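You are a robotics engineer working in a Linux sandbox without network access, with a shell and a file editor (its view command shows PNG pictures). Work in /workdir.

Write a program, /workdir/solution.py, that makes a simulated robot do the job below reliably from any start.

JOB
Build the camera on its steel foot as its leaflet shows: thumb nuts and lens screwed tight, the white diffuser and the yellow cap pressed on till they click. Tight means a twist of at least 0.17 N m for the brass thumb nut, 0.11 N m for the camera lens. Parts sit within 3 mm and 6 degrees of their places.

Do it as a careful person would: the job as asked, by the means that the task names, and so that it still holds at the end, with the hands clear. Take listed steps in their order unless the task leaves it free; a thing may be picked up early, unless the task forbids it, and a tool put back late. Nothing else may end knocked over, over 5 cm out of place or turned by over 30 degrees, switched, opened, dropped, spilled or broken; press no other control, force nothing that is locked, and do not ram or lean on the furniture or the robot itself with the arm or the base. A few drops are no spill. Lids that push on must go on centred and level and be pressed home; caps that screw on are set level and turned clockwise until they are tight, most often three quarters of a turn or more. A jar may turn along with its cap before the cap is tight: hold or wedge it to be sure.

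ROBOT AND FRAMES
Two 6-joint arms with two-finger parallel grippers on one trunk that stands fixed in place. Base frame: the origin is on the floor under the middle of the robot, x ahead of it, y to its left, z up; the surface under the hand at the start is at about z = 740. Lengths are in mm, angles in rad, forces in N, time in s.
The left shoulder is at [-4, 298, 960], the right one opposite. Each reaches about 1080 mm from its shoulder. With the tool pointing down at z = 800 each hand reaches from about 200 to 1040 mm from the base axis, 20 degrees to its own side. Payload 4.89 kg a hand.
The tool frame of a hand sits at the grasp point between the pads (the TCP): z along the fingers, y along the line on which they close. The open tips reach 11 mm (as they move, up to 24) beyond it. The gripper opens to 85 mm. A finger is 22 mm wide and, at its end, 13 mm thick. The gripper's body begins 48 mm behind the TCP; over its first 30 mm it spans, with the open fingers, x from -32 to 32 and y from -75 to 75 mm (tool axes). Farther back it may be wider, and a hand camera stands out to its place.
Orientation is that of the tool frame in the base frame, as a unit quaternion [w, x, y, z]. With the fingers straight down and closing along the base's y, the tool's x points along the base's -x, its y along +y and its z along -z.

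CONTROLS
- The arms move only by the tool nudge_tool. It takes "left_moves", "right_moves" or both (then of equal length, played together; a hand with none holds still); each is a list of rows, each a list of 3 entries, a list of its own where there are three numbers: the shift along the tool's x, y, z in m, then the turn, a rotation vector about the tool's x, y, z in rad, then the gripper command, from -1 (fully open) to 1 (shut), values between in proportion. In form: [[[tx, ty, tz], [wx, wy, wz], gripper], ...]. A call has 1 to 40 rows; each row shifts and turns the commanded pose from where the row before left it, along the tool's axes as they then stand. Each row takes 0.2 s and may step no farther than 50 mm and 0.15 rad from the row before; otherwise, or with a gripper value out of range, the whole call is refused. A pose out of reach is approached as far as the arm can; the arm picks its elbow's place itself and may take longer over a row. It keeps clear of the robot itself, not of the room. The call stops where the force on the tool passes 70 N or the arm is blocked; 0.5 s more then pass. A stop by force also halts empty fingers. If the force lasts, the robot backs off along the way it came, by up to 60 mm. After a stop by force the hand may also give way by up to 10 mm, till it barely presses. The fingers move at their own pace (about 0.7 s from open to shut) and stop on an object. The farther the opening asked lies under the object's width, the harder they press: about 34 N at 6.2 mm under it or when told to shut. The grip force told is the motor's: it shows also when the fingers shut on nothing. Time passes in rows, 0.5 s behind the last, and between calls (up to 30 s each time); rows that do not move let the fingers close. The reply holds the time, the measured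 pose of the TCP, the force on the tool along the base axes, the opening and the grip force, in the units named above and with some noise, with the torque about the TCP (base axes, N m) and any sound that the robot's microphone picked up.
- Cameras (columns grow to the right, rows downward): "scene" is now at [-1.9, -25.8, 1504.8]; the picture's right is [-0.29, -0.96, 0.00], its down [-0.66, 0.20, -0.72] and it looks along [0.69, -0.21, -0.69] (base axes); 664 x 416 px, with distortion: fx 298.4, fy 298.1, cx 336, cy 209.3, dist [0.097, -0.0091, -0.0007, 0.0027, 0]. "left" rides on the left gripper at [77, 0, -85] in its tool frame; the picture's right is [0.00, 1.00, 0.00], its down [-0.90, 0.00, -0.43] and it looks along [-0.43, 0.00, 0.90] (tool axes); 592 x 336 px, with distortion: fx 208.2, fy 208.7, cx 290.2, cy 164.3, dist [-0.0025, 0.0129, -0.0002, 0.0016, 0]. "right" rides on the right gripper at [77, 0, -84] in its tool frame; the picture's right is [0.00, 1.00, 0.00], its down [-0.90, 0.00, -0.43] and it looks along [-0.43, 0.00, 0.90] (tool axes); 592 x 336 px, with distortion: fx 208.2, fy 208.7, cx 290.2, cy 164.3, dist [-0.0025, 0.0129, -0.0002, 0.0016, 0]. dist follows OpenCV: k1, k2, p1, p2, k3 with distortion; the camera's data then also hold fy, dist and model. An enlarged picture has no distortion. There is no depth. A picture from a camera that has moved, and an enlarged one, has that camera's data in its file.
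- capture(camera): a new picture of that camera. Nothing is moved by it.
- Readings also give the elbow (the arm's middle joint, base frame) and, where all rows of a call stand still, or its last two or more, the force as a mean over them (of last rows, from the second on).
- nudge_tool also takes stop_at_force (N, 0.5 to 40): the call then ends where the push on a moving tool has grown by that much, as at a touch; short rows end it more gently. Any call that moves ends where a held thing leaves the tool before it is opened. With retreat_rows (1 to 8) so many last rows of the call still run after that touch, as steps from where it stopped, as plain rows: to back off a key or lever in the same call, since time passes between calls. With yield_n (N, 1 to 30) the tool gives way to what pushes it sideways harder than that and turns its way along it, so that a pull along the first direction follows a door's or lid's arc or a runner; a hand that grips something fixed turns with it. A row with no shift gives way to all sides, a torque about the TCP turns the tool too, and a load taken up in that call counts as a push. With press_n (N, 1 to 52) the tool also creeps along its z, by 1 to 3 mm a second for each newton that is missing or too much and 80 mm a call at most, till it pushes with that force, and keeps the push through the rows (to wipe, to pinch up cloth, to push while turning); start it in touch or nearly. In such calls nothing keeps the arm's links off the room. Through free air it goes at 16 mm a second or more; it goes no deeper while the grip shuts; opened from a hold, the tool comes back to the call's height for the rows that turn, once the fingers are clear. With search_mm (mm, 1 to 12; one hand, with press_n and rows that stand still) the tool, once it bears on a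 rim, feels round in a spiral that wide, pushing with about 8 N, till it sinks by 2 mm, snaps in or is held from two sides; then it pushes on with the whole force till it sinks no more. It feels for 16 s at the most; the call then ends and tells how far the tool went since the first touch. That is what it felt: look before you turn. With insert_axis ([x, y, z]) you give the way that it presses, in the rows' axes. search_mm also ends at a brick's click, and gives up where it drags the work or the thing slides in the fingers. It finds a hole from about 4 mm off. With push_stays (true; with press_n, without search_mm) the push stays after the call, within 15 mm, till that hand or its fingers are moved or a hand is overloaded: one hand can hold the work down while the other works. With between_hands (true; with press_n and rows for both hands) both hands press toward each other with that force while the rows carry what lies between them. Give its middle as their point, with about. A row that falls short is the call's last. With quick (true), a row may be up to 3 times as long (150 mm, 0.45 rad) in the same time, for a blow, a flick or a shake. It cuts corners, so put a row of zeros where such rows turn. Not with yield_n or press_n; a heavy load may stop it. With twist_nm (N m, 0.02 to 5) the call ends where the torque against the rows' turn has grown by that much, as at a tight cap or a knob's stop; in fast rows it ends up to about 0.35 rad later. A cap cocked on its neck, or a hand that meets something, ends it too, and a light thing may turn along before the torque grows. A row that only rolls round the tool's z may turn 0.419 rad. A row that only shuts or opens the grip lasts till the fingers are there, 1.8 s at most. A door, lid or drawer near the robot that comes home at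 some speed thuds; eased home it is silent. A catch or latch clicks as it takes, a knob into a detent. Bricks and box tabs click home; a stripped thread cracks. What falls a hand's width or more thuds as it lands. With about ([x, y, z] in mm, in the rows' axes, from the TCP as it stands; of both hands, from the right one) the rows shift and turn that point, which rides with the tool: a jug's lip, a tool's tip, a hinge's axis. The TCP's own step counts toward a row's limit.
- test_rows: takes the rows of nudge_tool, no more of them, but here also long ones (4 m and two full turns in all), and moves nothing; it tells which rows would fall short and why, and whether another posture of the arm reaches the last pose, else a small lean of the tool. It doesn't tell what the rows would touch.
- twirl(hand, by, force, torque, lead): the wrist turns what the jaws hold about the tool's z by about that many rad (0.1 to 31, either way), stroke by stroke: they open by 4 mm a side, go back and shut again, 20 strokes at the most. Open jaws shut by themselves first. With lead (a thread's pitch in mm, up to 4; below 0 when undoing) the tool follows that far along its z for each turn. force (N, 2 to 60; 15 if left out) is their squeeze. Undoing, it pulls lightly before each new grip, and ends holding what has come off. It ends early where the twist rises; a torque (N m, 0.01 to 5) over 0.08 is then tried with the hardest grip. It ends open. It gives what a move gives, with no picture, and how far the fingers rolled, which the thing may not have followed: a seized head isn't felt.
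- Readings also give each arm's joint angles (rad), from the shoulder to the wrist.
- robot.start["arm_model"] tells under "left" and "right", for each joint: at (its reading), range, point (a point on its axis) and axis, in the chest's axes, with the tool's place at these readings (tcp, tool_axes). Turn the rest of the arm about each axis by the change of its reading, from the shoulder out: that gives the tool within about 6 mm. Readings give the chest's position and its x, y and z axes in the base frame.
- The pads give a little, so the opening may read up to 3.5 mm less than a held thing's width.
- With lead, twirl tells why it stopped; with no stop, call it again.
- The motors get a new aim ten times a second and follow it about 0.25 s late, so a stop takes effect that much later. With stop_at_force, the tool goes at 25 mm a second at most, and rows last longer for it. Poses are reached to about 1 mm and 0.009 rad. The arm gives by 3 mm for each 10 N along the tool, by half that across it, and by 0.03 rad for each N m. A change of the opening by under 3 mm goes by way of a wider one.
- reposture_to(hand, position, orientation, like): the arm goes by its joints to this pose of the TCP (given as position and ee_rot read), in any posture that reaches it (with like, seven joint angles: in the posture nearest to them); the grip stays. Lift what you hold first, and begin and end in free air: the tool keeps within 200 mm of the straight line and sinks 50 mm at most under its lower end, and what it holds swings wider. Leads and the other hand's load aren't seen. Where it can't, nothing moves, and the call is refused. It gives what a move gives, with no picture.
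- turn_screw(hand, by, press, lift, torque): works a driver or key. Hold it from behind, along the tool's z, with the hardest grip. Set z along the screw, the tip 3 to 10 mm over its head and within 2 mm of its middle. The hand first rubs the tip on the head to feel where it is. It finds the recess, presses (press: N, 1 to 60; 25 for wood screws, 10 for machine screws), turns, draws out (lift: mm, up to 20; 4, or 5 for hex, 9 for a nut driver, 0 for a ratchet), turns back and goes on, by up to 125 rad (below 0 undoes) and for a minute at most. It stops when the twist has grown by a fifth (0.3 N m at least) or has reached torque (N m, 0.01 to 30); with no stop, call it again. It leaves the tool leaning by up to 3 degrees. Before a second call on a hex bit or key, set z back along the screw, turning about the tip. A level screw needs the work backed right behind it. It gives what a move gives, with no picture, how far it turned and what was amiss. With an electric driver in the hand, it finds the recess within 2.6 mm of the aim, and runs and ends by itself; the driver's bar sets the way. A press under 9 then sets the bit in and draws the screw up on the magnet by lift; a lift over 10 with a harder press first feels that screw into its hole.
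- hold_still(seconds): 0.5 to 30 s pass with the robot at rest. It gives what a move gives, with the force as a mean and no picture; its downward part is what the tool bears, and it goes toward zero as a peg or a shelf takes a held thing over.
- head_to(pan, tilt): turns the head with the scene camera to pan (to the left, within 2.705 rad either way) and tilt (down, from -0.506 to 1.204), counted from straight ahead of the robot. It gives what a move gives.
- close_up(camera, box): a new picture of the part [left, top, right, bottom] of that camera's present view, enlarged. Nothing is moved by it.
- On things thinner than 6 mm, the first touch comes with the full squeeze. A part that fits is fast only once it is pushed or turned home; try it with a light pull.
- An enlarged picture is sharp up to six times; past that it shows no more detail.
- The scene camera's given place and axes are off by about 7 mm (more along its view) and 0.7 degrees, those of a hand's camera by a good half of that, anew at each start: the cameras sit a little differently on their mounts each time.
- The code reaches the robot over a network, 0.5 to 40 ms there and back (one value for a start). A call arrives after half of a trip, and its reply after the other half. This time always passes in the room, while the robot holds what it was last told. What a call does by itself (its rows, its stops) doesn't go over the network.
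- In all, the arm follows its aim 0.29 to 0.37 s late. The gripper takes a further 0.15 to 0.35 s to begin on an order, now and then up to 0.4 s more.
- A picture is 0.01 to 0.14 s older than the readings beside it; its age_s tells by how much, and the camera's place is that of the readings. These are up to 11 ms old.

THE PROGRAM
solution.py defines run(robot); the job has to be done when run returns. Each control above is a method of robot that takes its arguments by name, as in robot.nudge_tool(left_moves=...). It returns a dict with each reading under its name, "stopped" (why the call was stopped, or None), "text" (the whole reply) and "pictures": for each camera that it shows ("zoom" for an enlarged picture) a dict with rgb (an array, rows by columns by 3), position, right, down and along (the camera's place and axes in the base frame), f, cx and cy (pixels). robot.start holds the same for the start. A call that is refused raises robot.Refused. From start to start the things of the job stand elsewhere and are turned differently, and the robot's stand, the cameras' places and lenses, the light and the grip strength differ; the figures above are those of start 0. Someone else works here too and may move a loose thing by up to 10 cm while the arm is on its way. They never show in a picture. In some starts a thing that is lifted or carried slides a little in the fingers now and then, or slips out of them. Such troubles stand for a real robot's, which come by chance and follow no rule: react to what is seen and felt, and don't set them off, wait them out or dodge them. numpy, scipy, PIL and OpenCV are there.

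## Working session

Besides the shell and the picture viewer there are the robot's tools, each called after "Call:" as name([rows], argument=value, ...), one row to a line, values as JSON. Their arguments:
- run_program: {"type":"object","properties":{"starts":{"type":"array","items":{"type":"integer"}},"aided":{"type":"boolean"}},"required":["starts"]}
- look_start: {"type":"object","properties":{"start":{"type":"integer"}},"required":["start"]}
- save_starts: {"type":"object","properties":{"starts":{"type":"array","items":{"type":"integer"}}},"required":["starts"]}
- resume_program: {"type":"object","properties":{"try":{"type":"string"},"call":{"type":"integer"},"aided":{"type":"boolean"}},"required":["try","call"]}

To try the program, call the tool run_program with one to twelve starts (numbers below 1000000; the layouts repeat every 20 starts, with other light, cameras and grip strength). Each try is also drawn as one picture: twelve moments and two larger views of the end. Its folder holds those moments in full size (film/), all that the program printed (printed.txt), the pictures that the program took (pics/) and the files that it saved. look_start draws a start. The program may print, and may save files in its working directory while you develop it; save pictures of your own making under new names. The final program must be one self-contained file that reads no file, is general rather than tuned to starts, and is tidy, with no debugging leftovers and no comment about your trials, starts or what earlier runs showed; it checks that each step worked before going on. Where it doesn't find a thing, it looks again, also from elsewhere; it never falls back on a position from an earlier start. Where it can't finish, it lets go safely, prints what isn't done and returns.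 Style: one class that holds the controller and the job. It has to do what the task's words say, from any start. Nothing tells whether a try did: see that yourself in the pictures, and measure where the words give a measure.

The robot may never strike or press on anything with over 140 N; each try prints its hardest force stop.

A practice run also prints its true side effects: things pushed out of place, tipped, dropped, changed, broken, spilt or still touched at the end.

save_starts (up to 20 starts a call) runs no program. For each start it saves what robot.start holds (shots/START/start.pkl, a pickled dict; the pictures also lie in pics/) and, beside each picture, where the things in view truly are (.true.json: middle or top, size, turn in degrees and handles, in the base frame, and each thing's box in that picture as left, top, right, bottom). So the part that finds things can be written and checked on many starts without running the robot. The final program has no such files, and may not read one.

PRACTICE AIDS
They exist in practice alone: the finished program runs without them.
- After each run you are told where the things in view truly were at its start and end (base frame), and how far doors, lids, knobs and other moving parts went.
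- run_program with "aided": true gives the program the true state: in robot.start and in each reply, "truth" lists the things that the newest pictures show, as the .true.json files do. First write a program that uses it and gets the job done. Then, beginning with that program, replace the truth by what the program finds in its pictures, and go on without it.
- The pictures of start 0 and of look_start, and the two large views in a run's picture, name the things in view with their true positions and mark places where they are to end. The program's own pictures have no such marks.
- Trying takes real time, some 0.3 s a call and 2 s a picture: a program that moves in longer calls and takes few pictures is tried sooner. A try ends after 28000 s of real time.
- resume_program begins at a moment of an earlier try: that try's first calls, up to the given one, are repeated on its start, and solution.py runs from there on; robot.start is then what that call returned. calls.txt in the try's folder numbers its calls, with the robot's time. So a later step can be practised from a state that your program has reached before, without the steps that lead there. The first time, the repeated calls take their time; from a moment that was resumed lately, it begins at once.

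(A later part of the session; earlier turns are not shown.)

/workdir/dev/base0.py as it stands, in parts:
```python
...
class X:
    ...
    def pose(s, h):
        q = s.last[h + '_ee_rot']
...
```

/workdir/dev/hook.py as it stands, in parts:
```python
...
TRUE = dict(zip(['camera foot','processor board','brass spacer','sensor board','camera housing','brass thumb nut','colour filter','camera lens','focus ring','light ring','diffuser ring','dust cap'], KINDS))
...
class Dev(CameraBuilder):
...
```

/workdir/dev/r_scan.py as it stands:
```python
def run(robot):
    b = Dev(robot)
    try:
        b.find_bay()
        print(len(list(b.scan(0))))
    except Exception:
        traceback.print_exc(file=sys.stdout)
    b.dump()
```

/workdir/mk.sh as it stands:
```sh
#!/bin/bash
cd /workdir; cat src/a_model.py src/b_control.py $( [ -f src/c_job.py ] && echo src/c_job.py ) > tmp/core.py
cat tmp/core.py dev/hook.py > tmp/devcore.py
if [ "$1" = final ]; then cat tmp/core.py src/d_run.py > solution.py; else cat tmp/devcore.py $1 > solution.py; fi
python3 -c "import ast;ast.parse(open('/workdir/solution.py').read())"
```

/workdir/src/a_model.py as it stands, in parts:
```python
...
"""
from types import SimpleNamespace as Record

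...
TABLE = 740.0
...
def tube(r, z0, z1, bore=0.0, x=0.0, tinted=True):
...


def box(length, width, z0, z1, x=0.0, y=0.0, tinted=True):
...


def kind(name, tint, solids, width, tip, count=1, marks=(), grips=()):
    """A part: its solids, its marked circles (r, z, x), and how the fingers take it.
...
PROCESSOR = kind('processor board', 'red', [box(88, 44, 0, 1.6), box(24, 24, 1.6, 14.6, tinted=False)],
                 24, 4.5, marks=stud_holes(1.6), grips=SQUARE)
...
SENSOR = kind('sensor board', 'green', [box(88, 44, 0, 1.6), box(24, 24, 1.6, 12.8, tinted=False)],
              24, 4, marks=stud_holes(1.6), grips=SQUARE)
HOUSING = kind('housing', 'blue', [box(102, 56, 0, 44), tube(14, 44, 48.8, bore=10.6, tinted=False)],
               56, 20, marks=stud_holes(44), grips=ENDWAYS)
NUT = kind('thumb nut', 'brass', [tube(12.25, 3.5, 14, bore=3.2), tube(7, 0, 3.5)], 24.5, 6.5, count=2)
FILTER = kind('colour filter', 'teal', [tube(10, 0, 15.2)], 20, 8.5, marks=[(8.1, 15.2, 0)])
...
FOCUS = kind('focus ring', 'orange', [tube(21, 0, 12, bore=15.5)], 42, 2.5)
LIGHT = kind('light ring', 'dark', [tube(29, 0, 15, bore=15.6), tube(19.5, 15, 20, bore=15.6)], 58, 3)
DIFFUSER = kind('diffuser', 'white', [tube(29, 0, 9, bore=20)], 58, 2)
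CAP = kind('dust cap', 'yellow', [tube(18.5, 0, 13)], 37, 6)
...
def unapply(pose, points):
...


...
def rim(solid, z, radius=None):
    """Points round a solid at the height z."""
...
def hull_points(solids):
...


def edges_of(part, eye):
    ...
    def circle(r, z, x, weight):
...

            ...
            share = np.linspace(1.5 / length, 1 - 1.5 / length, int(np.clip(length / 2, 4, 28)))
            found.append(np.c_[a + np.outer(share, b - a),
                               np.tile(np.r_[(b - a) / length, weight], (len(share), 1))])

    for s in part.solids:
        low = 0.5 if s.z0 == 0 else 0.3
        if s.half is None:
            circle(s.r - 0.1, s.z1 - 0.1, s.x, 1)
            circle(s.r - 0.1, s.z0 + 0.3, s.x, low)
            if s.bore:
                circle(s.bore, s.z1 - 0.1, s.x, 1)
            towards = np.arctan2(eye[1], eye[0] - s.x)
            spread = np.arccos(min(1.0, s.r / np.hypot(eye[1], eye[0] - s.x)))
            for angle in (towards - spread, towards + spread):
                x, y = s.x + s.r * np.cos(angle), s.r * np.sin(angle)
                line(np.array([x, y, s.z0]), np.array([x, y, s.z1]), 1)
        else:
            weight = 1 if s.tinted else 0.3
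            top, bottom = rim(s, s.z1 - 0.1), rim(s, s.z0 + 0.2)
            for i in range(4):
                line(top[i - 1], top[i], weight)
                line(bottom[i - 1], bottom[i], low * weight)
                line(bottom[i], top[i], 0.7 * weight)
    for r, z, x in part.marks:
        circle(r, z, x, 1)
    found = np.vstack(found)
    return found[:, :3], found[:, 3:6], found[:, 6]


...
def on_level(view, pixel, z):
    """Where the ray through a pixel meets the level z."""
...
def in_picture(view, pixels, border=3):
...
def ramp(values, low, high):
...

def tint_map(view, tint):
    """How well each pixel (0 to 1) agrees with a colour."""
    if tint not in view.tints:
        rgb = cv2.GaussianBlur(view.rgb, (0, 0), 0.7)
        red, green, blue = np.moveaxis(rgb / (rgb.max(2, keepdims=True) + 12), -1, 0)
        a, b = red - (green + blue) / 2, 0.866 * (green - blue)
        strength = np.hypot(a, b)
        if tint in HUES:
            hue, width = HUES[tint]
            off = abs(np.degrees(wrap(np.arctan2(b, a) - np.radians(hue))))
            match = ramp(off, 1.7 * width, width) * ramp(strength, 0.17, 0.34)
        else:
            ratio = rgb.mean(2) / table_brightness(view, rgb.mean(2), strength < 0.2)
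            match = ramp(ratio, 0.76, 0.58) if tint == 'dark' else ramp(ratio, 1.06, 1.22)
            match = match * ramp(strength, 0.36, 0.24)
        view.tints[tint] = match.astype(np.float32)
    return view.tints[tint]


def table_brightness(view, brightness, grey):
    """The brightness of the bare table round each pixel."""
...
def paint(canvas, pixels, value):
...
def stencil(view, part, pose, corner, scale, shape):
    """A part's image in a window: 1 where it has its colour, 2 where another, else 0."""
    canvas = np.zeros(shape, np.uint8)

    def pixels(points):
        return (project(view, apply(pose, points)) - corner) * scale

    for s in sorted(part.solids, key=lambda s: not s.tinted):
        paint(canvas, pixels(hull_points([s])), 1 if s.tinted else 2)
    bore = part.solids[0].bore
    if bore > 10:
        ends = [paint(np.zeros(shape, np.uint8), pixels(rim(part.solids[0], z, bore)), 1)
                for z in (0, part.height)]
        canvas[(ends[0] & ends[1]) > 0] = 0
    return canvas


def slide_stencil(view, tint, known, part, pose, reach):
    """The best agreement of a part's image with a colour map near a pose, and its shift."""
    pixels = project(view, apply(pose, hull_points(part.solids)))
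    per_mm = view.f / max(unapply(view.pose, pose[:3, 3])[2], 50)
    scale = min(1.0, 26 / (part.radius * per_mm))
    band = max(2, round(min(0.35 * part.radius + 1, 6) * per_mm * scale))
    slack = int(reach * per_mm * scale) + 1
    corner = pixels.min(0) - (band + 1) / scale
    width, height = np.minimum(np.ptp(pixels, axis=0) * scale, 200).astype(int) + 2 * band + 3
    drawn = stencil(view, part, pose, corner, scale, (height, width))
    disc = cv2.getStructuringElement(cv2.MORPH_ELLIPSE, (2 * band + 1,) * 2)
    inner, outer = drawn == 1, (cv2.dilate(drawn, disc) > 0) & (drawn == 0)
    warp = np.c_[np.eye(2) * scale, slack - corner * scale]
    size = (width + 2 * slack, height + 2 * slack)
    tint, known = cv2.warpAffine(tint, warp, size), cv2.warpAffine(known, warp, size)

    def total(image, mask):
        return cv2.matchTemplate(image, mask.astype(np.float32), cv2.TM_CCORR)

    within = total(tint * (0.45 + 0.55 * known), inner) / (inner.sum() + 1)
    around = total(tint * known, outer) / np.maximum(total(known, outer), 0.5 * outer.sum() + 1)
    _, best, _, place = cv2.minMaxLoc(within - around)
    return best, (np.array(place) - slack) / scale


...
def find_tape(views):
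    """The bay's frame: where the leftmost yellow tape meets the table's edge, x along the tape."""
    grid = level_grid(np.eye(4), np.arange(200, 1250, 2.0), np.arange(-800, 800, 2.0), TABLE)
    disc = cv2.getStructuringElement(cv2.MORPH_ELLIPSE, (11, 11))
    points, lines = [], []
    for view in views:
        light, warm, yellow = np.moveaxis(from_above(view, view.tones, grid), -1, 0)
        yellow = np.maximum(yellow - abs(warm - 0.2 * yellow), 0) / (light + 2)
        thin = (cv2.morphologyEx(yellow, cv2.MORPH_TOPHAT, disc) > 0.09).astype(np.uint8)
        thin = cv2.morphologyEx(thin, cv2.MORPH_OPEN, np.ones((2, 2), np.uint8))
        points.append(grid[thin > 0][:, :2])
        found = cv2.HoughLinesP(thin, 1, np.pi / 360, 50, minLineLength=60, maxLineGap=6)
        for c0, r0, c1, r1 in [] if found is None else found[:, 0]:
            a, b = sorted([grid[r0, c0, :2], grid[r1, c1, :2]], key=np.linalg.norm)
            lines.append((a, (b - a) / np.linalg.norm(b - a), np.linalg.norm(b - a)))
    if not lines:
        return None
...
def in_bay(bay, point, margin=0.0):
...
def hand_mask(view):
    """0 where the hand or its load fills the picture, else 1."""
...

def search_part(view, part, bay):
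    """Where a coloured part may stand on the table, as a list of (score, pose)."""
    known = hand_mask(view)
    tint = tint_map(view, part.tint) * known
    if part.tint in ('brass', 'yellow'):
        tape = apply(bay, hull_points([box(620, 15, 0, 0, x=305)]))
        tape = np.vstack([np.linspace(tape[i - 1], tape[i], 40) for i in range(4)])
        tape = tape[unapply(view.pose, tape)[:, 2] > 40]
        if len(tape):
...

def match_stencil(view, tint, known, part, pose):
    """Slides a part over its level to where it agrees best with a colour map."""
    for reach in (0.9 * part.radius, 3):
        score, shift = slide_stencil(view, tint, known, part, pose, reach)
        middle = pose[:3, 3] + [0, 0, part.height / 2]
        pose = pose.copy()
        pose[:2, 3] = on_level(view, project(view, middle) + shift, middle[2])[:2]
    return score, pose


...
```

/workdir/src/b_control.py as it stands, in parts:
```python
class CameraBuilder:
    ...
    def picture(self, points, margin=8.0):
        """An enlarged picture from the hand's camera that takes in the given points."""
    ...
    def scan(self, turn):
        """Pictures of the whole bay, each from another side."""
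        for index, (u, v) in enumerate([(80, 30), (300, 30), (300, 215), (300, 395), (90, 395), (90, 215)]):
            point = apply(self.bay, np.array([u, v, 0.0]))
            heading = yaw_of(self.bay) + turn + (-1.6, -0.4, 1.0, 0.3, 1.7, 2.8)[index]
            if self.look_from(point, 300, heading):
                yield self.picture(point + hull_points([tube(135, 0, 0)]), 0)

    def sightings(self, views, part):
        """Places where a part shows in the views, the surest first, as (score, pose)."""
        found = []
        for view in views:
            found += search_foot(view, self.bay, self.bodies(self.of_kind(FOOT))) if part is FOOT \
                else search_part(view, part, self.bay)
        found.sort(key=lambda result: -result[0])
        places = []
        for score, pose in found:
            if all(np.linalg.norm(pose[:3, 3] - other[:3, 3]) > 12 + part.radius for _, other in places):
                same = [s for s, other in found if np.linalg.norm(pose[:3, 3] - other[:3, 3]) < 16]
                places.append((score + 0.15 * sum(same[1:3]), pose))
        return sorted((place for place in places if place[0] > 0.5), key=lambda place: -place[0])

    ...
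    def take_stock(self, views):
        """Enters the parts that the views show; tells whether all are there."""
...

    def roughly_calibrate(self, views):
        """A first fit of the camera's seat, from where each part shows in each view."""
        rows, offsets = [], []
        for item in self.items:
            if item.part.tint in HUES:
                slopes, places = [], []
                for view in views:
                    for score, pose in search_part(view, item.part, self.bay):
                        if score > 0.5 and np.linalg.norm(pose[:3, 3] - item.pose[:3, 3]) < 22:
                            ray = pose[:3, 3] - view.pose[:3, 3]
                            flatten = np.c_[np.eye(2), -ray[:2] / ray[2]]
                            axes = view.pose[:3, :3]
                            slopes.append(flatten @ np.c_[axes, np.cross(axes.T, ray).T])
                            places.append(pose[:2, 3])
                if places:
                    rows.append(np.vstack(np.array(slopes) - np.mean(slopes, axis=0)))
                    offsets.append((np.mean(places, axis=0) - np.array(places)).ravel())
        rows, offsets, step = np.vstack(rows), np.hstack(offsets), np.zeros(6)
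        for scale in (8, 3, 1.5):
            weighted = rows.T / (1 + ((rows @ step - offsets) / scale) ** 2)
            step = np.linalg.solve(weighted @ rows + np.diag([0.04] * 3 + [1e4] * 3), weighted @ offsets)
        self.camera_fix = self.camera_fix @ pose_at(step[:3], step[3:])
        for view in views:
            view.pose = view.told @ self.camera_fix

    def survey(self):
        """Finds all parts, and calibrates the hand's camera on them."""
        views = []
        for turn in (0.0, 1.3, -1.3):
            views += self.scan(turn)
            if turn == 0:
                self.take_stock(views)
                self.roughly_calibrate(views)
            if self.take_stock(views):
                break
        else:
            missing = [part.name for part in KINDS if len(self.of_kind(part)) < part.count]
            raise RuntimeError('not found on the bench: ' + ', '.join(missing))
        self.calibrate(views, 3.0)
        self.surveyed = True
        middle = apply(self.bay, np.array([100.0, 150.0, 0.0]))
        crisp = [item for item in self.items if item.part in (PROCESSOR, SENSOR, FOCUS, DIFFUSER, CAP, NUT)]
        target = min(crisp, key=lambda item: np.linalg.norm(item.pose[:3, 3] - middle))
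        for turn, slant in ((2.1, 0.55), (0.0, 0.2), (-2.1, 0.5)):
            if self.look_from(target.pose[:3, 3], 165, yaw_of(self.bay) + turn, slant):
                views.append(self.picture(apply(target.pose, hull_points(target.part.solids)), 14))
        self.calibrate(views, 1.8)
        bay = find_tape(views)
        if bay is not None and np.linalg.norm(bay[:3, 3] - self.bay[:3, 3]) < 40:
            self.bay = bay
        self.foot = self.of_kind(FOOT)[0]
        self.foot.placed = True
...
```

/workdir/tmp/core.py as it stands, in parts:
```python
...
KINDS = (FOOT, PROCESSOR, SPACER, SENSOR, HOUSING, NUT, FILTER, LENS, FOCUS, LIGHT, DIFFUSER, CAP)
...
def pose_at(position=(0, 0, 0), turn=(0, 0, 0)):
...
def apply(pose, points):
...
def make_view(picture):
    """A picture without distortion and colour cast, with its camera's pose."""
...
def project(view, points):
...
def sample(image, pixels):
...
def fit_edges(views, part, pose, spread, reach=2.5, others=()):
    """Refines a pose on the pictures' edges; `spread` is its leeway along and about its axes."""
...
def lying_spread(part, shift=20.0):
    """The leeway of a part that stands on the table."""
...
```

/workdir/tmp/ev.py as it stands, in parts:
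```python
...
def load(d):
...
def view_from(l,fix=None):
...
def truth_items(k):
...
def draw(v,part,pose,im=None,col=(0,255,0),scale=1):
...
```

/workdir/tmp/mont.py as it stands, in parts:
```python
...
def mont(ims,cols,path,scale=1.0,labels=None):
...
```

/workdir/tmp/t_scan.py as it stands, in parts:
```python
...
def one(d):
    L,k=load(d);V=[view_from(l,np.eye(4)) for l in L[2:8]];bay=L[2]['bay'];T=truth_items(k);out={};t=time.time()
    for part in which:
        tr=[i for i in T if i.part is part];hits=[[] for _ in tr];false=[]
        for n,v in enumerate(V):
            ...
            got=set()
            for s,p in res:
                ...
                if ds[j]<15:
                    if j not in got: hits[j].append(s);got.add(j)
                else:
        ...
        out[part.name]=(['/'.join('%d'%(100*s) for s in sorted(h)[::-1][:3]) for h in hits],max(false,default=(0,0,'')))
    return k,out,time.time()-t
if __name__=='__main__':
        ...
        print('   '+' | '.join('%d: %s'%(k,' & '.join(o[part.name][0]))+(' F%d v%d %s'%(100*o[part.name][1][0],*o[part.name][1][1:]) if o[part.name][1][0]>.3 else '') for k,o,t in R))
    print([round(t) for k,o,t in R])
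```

```bash
cd /workdir/tmp && cat > t_geo.py <<'EOF'
from ev import *
L=pickle.load(open('geo.pkl','rb'));x=pickle.load(open('calx.pkl','rb'))
def geo(n):
    V=[];k=TRUE[n]
    for l in L:
        if l['tag']==n:
            v=make_view(l['pic']);v.pose=v.pose@pose_at(x[:3],x[3:]/1000);v.pose[:3,3]-=[.95,.8,.35];V.append(v);t=l['t']
    p0=pose_at(t['centre'][:2]+[740],[0,0,np.radians(t['yaw'])])
    return k,V,fit_edges(V,k,p0,lying_spread(k))[0]
if __name__=='__main__':
    ims=[]
    for n in ('light ring','camera lens','brass spacer','brass thumb nut'):
        k,V,p=geo(n)
        for v in V[:3]:
            c=project(v,apply(p,np.array([0,0,k.height/2]))).astype(int);im=draw(v,k,p,np.clip(v.rgb*1.3,0,255).astype('u1'));ims.append(im[:,max(0,c[0]-180):c[0]+180])
        if n=='light ring':
            for v in V:
                a,r=np.meshgrid(np.linspace(0,2*np.pi,720,endpoint=False),np.arange(19,30.1,.5))
                pol=sample(v.tones[...,0],project(v,apply(p,np.dstack([r*np.cos(a),r*np.sin(a),0*a+15]))))
                F=abs(np.fft.rfft(pol,axis=1))/720;h=F[8:14,5:].sum(0).argmax()+5;print(h,(F[:,h]*10).round().astype(int))
    mont(ims,4,'m.png')
EOF
python3 t_geo.py
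```

```text
24 [ 0  0  0  0  0  0  0  5 12 11 12 12 12 12 12  8  0  0  0  0  0  0  0]
24 [ 0  0  0  0  0  0  0  4 11 11 12 12 12 12 12  9  0  0  0  0  0  0  0]
24 [ 0  0  0  0  0  0  0  2 12 11 12 11 12 12 12  8  1  0  0  0  0  0  0]
24 [ 0  0  0  0  0  0  0  2  6  8  9  9  9  9 10  8  3  0  0  0  0  0  0]
```

View /workdir/tmp/m.png

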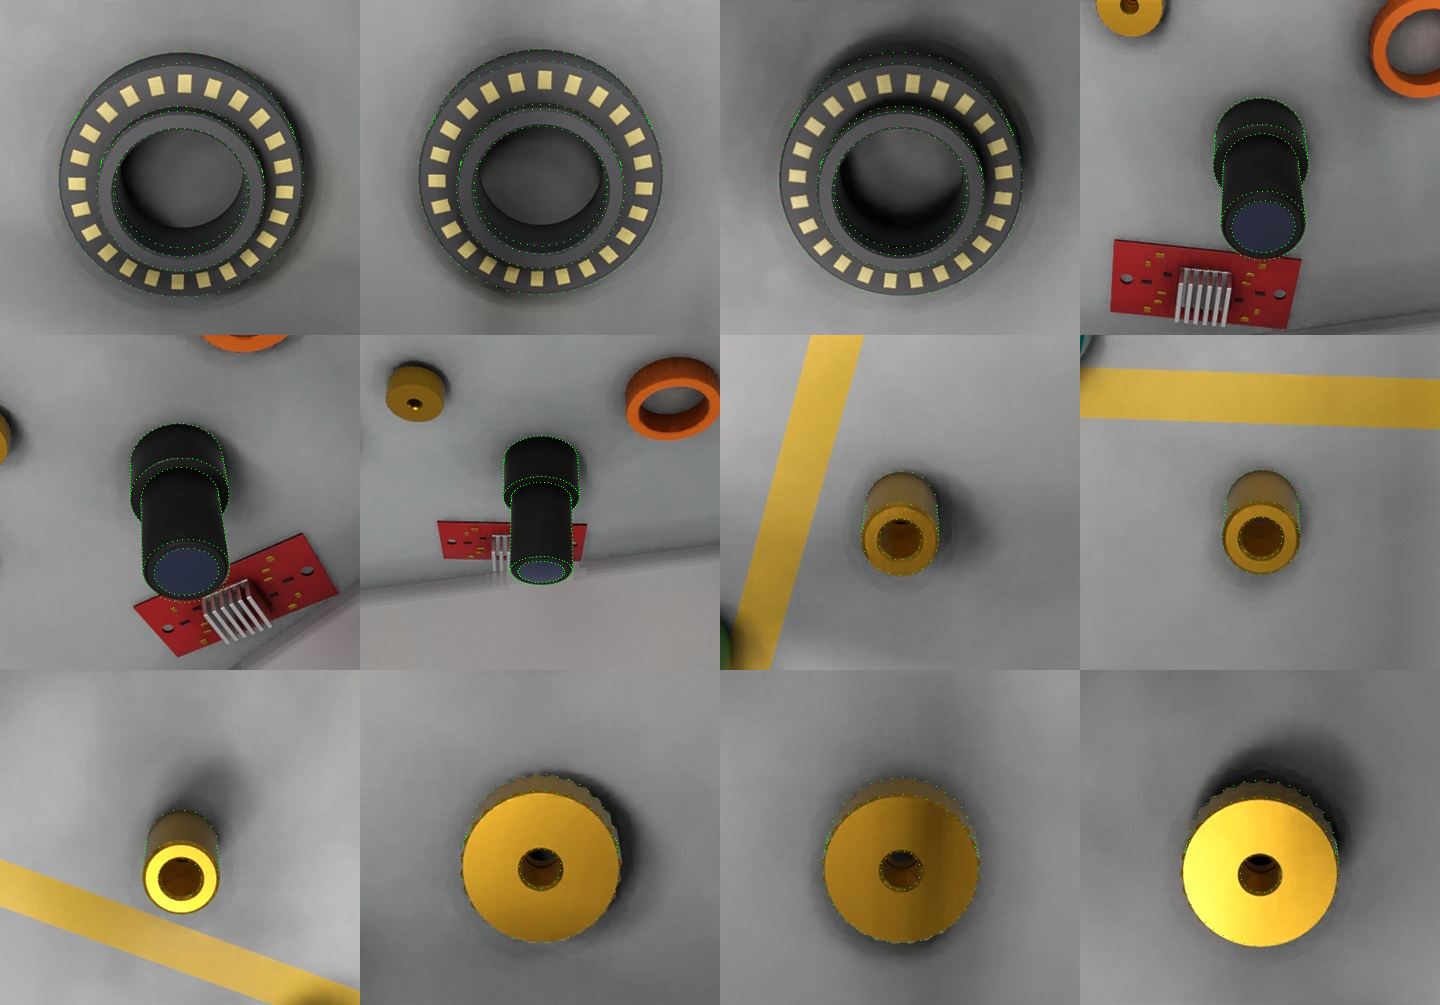

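```bash
cd /workdir && python3 - <<'EOF'
import re
p='src/a_model.py';s=open(p).read()
def rep(a,b,cnt=1):
    global s
    assert s.count(a)>=1,a
    s=s.replace(a,b)
rep("""LIGHT = kind('light ring', 'dark', [tube(29, 0, 15, bore=15.6), tube(19.5, 15, 20, bore=15.6)], 58, 3)""",
"""LIGHT = kind('light ring', 'dotted', [tube(29, 0, 15, bore=19.4, tinted=False), tube(26.7, 15, 15.3, bore=22.5),
                                      tube(19.5, 0, 20, bore=15.6, tinted=False)], 58, 3)""")
rep("""            circle(s.r - 0.1, s.z0 + 0.3, s.x, low)
""","""            if s.z1 - s.z0 > 1:
                circle(s.r - 0.1, s.z0 + 0.3, s.x, low)
""")
rep("""        else:
            ratio = rgb.mean(2) / table_brightness(view, rgb.mean(2), strength < 0.2)
            match = ramp(ratio, 0.76, 0.58) if""","""        elif tint == 'dotted':
            per_mm, light = pixels_per_mm(view), rgb[..., :2].mean(2) + 8
            dots = ramp(light / cv2.morphologyEx(light, cv2.MORPH_OPEN, disc(3.5 * per_mm)), 1.25, 1.6)
            match = cv2.dilate(dots * ramp(green - blue, 0.03, 0.1) * ramp(strength, 0.6, 0.45), disc(1.9 * per_mm))
        else:
            ratio = rgb.mean(2) / table_brightness(view, rgb.mean(2), strength < 0.2)
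            match = ramp(ratio, 0.76, 0.58) if""")
rep("""def tint_map(view, tint):""","""def disc(radius):
    return cv2.getStructuringElement(cv2.MORPH_ELLIPSE, (2 * max(1, round(radius)) + 1,) * 2)


def pixels_per_mm(view):
    \"\"\"The scale of the table in the middle of a picture.\"\"\"
    return view.f / unapply(view.pose, on_level(view, view.size / 2, TABLE))[2]


def tint_map(view, tint):""")
rep("""    for s in sorted(part.solids, key=lambda s: not s.tinted):
        paint(canvas, pixels(hull_points([s])), 1 if s.tinted else 2)
    bore = part.solids[0].bore
""","""    for s in sorted(part.solids, key=lambda s: s.z1):
        paint(canvas, pixels(hull_points([s])), 1 if s.tinted else 2)
        if s.bore:
            paint(canvas, pixels(rim(s, s.z1, s.bore)), 2)
    bore = min(s.bore for s in part.solids)
""")
rep("""    disc = cv2.getStructuringElement(cv2.MORPH_ELLIPSE, (2 * band + 1,) * 2)
    inner, outer = drawn == 1, (cv2.dilate(drawn, disc) > 0) & (drawn == 0)""","""    inner, outer = drawn == 1, (cv2.dilate(drawn, disc(band)) > 0) & (drawn == 0)""")
rep("""    disc = cv2.getStructuringElement(cv2.MORPH_ELLIPSE, (11, 11))
""","")
rep("cv2.MORPH_TOPHAT, disc)","cv2.MORPH_TOPHAT, disc(5))")
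a=s.index("def search_part(");b=s.index("def match_stencil(")
s=s[:a]+'''def colour_maps(view, part, bay):
    """Where a view shows a part's colour, and where that tells something."""
    known = hand_mask(view)
    tint = tint_map(view, part.tint) * known
    if part.tint in ('brass', 'yellow'):
        tape = apply(bay, hull_points([box(620, 17, 0, 0, x=305)]))
        tape = np.vstack([np.linspace(tape[i - 1], tape[i], 40) for i in range(4)])
        tape = tape[unapply(view.pose, tape)[:, 2] > 40]
        if len(tape):
            known = known * paint(np.ones(known.shape, np.uint8), project(view, tape), 0)
    return tint, known


def colour_patches(view, part, bay):
    """Where a patch of a part's colour and shape lies on the table, as a list of (score, pose)."""
    tint, known = colour_maps(view, part, bay)
    size = part.radius * pixels_per_mm(view)
    shrink = min(1.0, 8 / size)
    blurred = cv2.GaussianBlur(cv2.resize(tint * (0.3 + 0.7 * known), None, fx=shrink, fy=shrink,
                                          interpolation=cv2.INTER_AREA), (0, 0), 0.65 * size * shrink)
    peaks = np.argwhere((blurred == maximum_filter(blurred, 5)) & (blurred > 0.07))
    places = [on_level(view, (peak[::-1] + 0.5) / shrink, TABLE + part.height / 2)
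              for peak in sorted(peaks, key=lambda peak: -blurred[tuple(peak)])]
    yaws = np.arange(0, np.pi, np.pi / 15) if part.grips else [0.0]
    found = [max((match_stencil(view, tint, known, part, pose_at([*place[:2], TABLE], [0, 0, yaw]))
                  for yaw in yaws), key=lambda result: result[0])
             for place in [place for place in places if in_bay(bay, place, 15)][:4 if part.grips else 16]]
    return [(score, pose) for score, pose in found if score > 0.3 and in_bay(bay, pose[:3, 3], 5)]


def search_part(view, part, bay):
    """Where both colour and edges show a part standing on the table, as a list of (score, pose)."""
    found = []
    for _, pose in colour_patches(view, part, bay):
        pose, edges = fit_edges([view], part, pose, lying_spread(part), 1.5 + part.radius / 15)
        found.append((edges * slide_stencil(view, *colour_maps(view, part, bay), part, pose, 0)[0], pose))
    return sorted(found, key=lambda result: -result[0])


'''+s[b:]
open(p,'w').write(s)

p='src/b_control.py';s=open(p).read()
a=s.index("    def roughly_calibrate(");b=s.index("        rows, offsets, step = np.vstack(rows)")
s=s[:a]+'''    def roughly_calibrate(self, views):
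        """A first fit of the camera's seat, from where the brightly coloured parts show in each view."""
        rows, offsets = [np.zeros((1, 6))], [0.0]
        for part in (PROCESSOR, SENSOR, HOUSING, NUT, FILTER, FOCUS, CAP):
            found = [(view, pose[:3, 3] + [0, 0, part.height / 2])
                     for view in views for score, pose in colour_patches(view, part, self.bay)
                     if score > 0.6 and in_picture(view, project(view, apply(pose, hull_points(part.solids)))).all()]
            while found:
                same = [np.linalg.norm(place - found[0][1]) < 32 for _, place in found]
                slopes, places = [], []
                for view, place in compress(found, same):
                    ray, axes = place - view.pose[:3, 3], view.pose[:3, :3]
                    slopes.append(np.c_[np.eye(2), -ray[:2] / ray[2]] @ np.c_[axes, np.cross(axes.T, ray).T])
                    places.append(place[:2])
                rows.append(np.vstack(np.array(slopes) - np.mean(slopes, axis=0)))
                offsets.append((np.mean(places, axis=0) - np.array(places)).ravel())
                found = list(compress(found, np.logical_not(same)))
'''+s[b:]
rep("""            if turn == 0:
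                self.take_stock(views)
                self.roughly_calibrate(views)
""","""            self.roughly_calibrate(views)
""")
rep("tube(135, 0, 0)","tube(150, 0, 0)")
open(p,'w').write(s)
p='src/a_model.py';s=open(p).read()
rep("from types import","from itertools import compress\nfrom types import")
open(p,'w').write(s)
EOF
./mk.sh dev/r_scan.py; cd tmp; python3 - <<'EOF'
s=open('t_scan.py').read()
s=s.replace("    for part in which:\n        tr=","""    b=Dev.__new__(Dev);b.bay=bay;b.camera_fix=np.eye(4);b.roughly_calibrate(V);err=[]
    for part in which:
        tr=""",1).replace("got.add(j)","got.add(j);err.append(ds[j])").replace("return k,out,time.time()-t","return k,out,(round(time.time()-t),round(float(np.median(err)),1))").replace("[round(t) for","[t for")
open('t_scan.py','w').write(s)
EOF
OMP_NUM_THREADS=1 OPENBLAS_NUM_THREADS=1 python3 t_scan.py
```

```text
steel foot
   0: 66/48 | 11: 71/69/57 | 14: 68/35 | 2: 76/71 | 1: 70/63 F31 v1 diffus | 13: 64 F31 v4 steel  | 15: 66/66/50 | 17: 80 | 24: 74/45 | 3: 66/35 | 5: 75/71/34 | 7: 80/67
processor board
   0: 80/53 | 11: 83/80/79 | 14: 80/72/37 | 2: 83/81/50 | 1: 80/78/65 | 13: 80/56/54 | 15: 83/28 | 17: 66/41 | 24: 87 | 3: 83/82/76 | 5: 86/83 | 7: 84/74
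spacer
   0: 77 &  | 11: 81/75 & 69/17 | 14: 66/63 & 64/34 | 2: 54 & 70/69 | 1: 56/55 & 40/37 | 13: 67/61/54 & 71/64 | 15: 72 & 61 | 17: 83 & 74/73 | 24: 72 & 48 | 3: 53/43 & 74/73/67 | 5:  &  | 7: 54/52 & 83/73
sensor board
   0: 80/58/41 | 11: 64/46 | 14: 78/71/39 | 2: 61/41 | 1: 79/34 | 13: 75/47/33 | 15: 71/64 | 17: 54/34/31 | 24: 84/39 | 3: 75/68/41 | 5: 77/65 | 7: 80/79/57
housing
   0: 77/68 | 11: 42/39 | 14: 52/35 | 2: 83/68 | 1: 62/19 | 13: 77/62 | 15: 61 | 17: 77/37 | 24: 78/53/39 | 3: 81/77 | 5: 81 | 7: 83/82
thumb nut
   0: 88/61 & 87/65 | 11: 94/87 & 88/88 | 14: 78/45 & 88/85/78 | 2: 87/87/86 & 89/86/78 | 1: 74/65/56 & 74/47 | 13: 77 & 85/84/77 | 15: 86/78 & 80/75 | 17: 89/89 & 89 | 24: 90/88/87 & 88/88/82 | 3: 84/82/81 & 86/81 | 5: 82/75 & 87/80 | 7: 78 & 89/87/83
colour filter
   0: 60/59 | 11: 88/87 | 14: 84/71 | 2: 57 | 1: 64/40 | 13: 42/36 | 15: 45 | 17: 89/87 | 24: 52 | 3: 84/57 | 5: 61/52 | 7: 88/64
lens
   0: 55/52 | 11: 62/57 | 14: 47/29/11 | 2: 70/69 | 1: 37/17 | 13: 68/63 | 15: 51/34/19 | 17: 25 | 24: 60/59 | 3: 72/63/19 | 5: 37/12 | 7: 37
focus ring
   0: 78/77/57 | 11: 83/38/30 | 14: 72/46/42 | 2: 83/80 | 1: 49/43 | 13: 76 | 15: 69/65/64 | 17: 83/52 | 24: 86/84/84 | 3: 78 | 5: 83 | 7: 84/83
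light ring
   0: 90/72 | 11: 89 | 14: 75/17 | 2: 88/42 | 1: 77/66 | 13: 85/52 | 15: 68 | 17: 87 | 24: 93/85/83 | 3: 89/42 | 5: 84/84 | 7: 91/88
diffuser
   0: 77/70/29 | 11: 78/51 | 14: 75/75 | 2: 82/78 | 1: 77/61 | 13: 72/53 | 15: 76/69/26 | 17: 82/79/51 | 24: 82/75 | 3: 87/75 | 5: 85/78 | 7: 63
dust cap
   0: 87/78/26 | 11: 91/90 | 14: 87/82 | 2: 91/90/87 | 1: 77/73/63 | 13: 95/86 | 15: 91/81 | 17: 90/84 | 24: 91/58 | 3: 83/79 | 5: 90/46/12 | 7: 91/88/88
[(18, 1.3), (14, 0.6), (18, 0.9), (14, 0.6), (18, 1.8), (16, 0.7), (17, 1.2), (14, 2.8), (13, 0.7), (15, 0.8), (13, 0.7), (16, 0.7)]
```

```bash
cd /workdir/tmp && cat > t_b.py <<'EOF'
from ev import *
ims=[];lab=[]
for k,pi in ((5,2),(0,2),(1,2),(1,7),(17,7),(5,7),(14,7),(13,6),(15,6)):
    d=glob.glob(f'/workdir/runs/00[78]_start{k}')[0];L,k=load(d);V=[view_from(l,np.eye(4)) for l in L[2:8]]
    b=Dev.__new__(Dev);b.bay=L[2]['bay'];b.camera_fix=np.eye(4);b.roughly_calibrate(V);part=KINDS[pi]
    for it in truth_items(k):
        if it.part is part:
            n=0
            for v in V:
                c=project(v,it.pose[:3,3]+[0,0,part.height/2])
                if in_picture(v,c,5) and n<2:
                    n+=1;r=18 if pi!=7 else 60;W=np.array([[1,0,r-c[0]],[0,1,r-c[1]]])*(70/r)
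                    t,kn=colour_maps(v,part,b.bay);ims+=[cv2.warpAffine(np.clip(v.rgb,0,255).astype('u1'),W,(140,140)),cv2.warpAffine((t*(200+55*kn)).astype('u1'),W,(140,140))]
                    f=[s for s,p in colour_patches(v,part,b.bay) if np.linalg.norm(p[:3,3]-it.pose[:3,3])<15];g=[s for s,p in search_part(v,part,b.bay) if np.linalg.norm(p[:3,3]-it.pose[:3,3])<15]
                    lab+=[str(k),'%.2f %.2f'%(max(f+[0]),max(g+[0]))]
mont(ims,10,'m.png',1,lab)
EOF
python3 t_b.py
```

```text
(no output)
```

View /workdir/tmp/m.png

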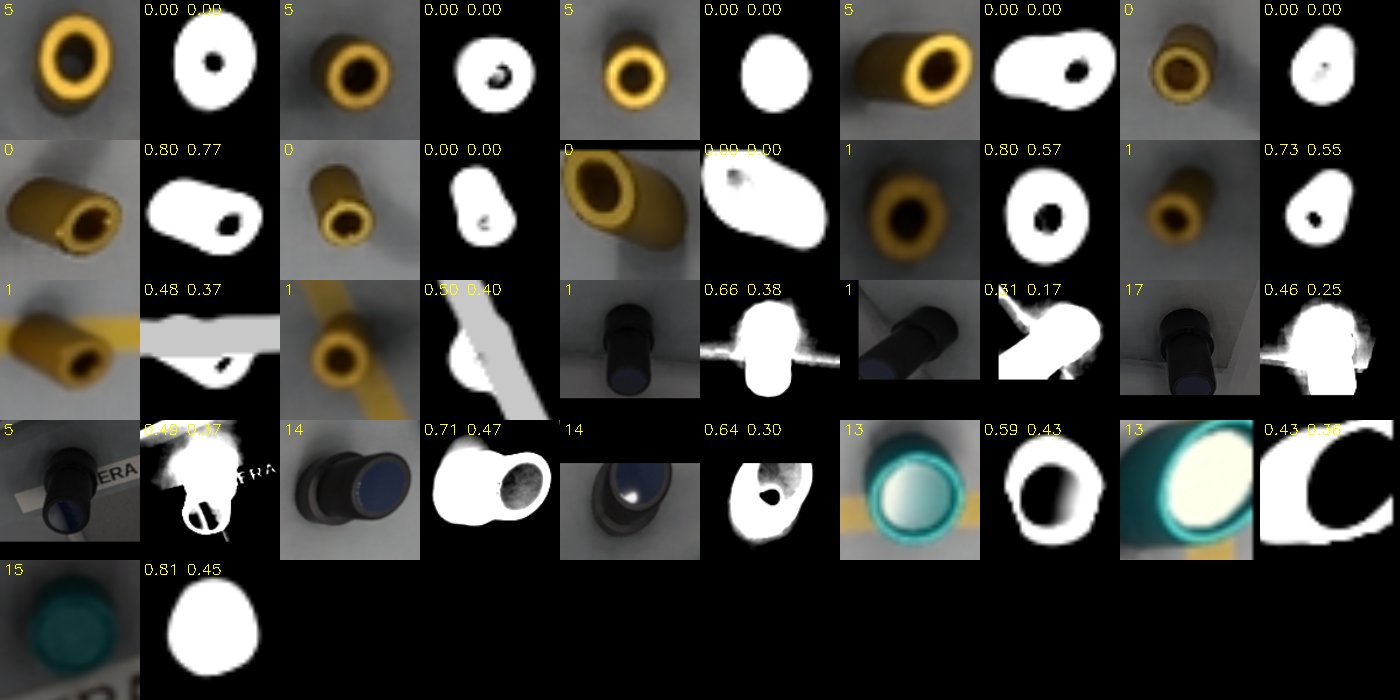

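```bash
cd /workdir && cat > tmp/ed.py <<'EOF'
class F:
    def __init__(s,p): s.p='/workdir/src/'+p;s.s=open(s.p).read()
    def rep(s,a,b):
        assert s.s.count(a)==1,(s.s.count(a),a)
        s.s=s.s.replace(a,b);s.save()
    def cut(s,a,b,new):
        assert s.s.count(a)==1,(s.s.count(a),a)
        i=s.s.index(a);j=s.s.index(b,i+1) if b else len(s.s);s.s=s.s[:i]+new+s.s[j:];s.save()
    def save(s): open(s.p,'w').write(s.s)
EOF
cd tmp; python3 - <<'EOF'
from ed import F
f=F('a_model.py')
f.cut("    blurred = cv2.GaussianBlur(cv2.resize(tint * (0.3","    places = [on_level","""    small = cv2.resize(tint * (0.4 + 0.6 * known), None, fx=shrink, fy=shrink, interpolation=cv2.INTER_AREA)
    near, wide = (cv2.GaussianBlur(small, (0, 0), share * size * shrink) for share in (0.7, 1.5))
    blurred = near - 0.8 * wide
    peaks = np.argwhere((blurred == maximum_filter(blurred, 7)) & (blurred > 0.03))
""")
f.rep("""    bore = min(s.bore for s in part.solids)
""","""    for r, z, x in part.marks:
        paint(canvas, pixels(rim(tube(r, z, z, x=x), z)), 2)
    bore = min(s.bore for s in part.solids)
""")
f.rep("ramp(ratio, 0.76, 0.58)","ramp(ratio, 0.7, 0.5)")
f.rep("[:4 if part.grips else 16]","[:4 if part.grips else 24]")
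f=F('b_control.py')
f.rep("place[0] > 0.5","place[0] > 0.36")
EOF
cd ..; ./mk.sh dev/r_scan.py; cd tmp; OMP_NUM_THREADS=1 OPENBLAS_NUM_THREADS=1 python3 t_scan.py 2,5,6,7,8,9,10,11
```

```text
spacer
   0: 77/75 & 78/73 | 11: 81/72 & 69/17 | 14: 65/58 & 63/31 | 2: 64/53 & 70/69 | 1: 58/54 & 45/30 | 13: 67/61/54 & 71/64 | 15: 72/53 & 69/61 | 17: 83/78 & 74/74 | 24: 72/71 & 48/37 | 3: 54/44 & 75/73/73 | 5: 68/64 & 80/65 | 7: 55/52 & 83/73
thumb nut
   0: 88/62 & 87/65 | 11: 95/87 & 88/88 | 14: 78/44 & 89/85/78 | 2: 87/87/85 & 89/84/78 | 1: 76/60/56 & 74/50 | 13: 78 & 86/84/77 | 15: 86/78 & 80/76 | 17: 89/89 & 89 | 24: 90/88/87 & 88/88/82 | 3: 86/83/81 & 86/83 | 5: 82/75 & 87/80 | 7: 78 & 89/87/84
colour filter
   0: 50/44 | 11: 78/77 | 14: 79/65 | 2: 21 | 1: 42/33 | 13: 56/48 | 15: 39 | 17: 84/80 | 24: 26 | 3: 75/50 | 5: 53/44 | 7: 78/58
lens
   0: 80/77 | 11: 66/65 | 14: 52/51 | 2: 73/71/36 | 1: 47/42 | 13: 70/64 | 15: 52/50/42 | 17: 51 | 24: 67/66 | 3: 75/68/33 | 5: 49/16 | 7: 54
focus ring
   0: 81/79/59 | 11: 83/38/30 | 14: 71/44/41 | 2: 83/80 | 1: 60/50 | 13: 77 | 15: 69/65/62 | 17: 82/52 | 24: 86/84/84 | 3: 78 | 5: 83 | 7: 84/83
light ring
   0: 91/73 | 11: 88 | 14: 74/15 | 2: 88/42 | 1: 78/69 | 13: 86/53 | 15: 68 | 17: 90/87 | 24: 93/85/83 | 3: 90/43 | 5: 84/84 | 7: 91/88
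diffuser
   0: 78/71/29 | 11: 77/51 | 14: 74/74 | 2: 82/77 | 1: 78/62 | 13: 72/53 | 15: 76/69/26 | 17: 83/79/49 | 24: 82/75 | 3: 88/75 | 5: 85/78 | 7: 63
dust cap
   0: 87/78/27 | 11: 91/90 | 14: 86/82 | 2: 90/88/87 | 1: 76/73/64 | 13: 95/86 | 15: 91/81 | 17: 90/83 | 24: 91/58 | 3: 84/80 | 5: 90/46/12 | 7: 91/89/88
[(12, 1.3), (11, 0.7), (10, 0.9), (15, 0.6), (9, 1.0), (9, 0.6), (9, 1.2), (10, 3.7), (10, 0.7), (9, 0.6), (8, 0.5), (7, 0.6)]
```

```bash
cd /workdir/tmp; python3 - <<'EOF'
from ed import F
f=F('a_model.py')
f.rep("    inner, outer = drawn == 1, (cv2.dilate(drawn, disc(band)) > 0) & (drawn == 0)","    inner, outer = drawn == 1, (cv2.dilate(drawn, disc(band)) > 0) & (cv2.dilate(drawn, disc(1)) == 0)")
f.rep("    band = max(2, round(","    band = 1 + max(2, round(")
f.rep("paint(canvas, pixels(rim(tube(r, z, z, x=x), z)), 2)","paint(canvas, pixels(rim(tube(0.85 * r, z, z, x=x), z)), 2)")
EOF
cd ..; ./mk.sh dev/r_scan.py; cd tmp; OMP_NUM_THREADS=1 OPENBLAS_NUM_THREADS=1 python3 t_scan.py 2,5,6,7,11
```

```text
spacer
   0: 77/76 & 78/74 | 11: 82/75 & 70/17 | 14: 60/58 & 64/32 | 2: 65/35 & 71/69 | 1: 59/55 & 42/31 | 13: 68/61/54 & 71/65 | 15: 74/55 & 70/61 | 17: 84/78 & 77/74 | 24: 73/71 & 50/37 | 3: 55/40 & 76/73/72 | 5: 70/65 & 81/66 | 7: 56/55 & 84/75
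thumb nut
   0: 89/62 & 88/65 | 11: 99/87 & 90/88 | 14: 78/44 & 91/86/78 | 2: 89/88/86 & 90/88/82 | 1: 76/60/56 & 75/51 | 13: 78 & 86/84/77 | 15: 90/81 & 82/76 | 17: 97/92 & 90 | 24: 91/88/87 & 88/88/83 | 3: 84/82/82 & 89/81 | 5: 83/75 & 89/81 | 7: 78 & 90/88/83
colour filter
   0: 52/50 | 11: 83/82 | 14: 83/69 | 2: 20 | 1: 56/47 | 13: 52/52 | 15: 39 | 17: 89/84 | 24: 44 | 3: 78/53 | 5: 56/47 | 7: 84/61
lens
   0: 75/74 | 11: 69/67 | 14: 53/31/16 | 2: 74/72/35 | 1: 49/43 | 13: 70/64 | 15: 55/53/41 | 17: 40/9 | 24: 69/67 | 3: 74/68/32 | 5: 49/18 | 7: 56
dust cap
   0: 89/83/27 | 11: 91/91 | 14: 88/83 | 2: 92/91/89 | 1: 78/74/64 | 13: 98/87 | 15: 98/84 | 17: 94/88 | 24: 94/58 | 3: 84/81 | 5: 92/46/16 | 7: 93/90/89
[(9, 1.2), (6, 0.8), (8, 1.0), (7, 0.5), (8, 1.0), (8, 0.7), (7, 0.9), (7, 2.5), (6, 0.7), (7, 0.7), (6, 0.7), (6, 0.7)]
```

```bash
cd /workdir/tmp; sed -i 's/for k,pi in (.*/for k,pi in ((2,6),(24,6),(15,6),(0,6),(5,6),(24,2),(17,7)):/' t_b.py; sed -i 's/ims+=\[cv2.warpAffine(np.clip(v.rgb,0,255).astype(.u1.),W/ims+=[cv2.warpAffine(draw(v,part,(sorted([(np.linalg.norm(p[:3,3]-it.pose[:3,3]),0*s,p) for s,p in search_part(v,part,b.bay)],key=lambda a:a[0])+[(0,0,it.pose)])[0][2]),W/' t_b.py; python3 t_b.py
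```

```text
(no output)
```

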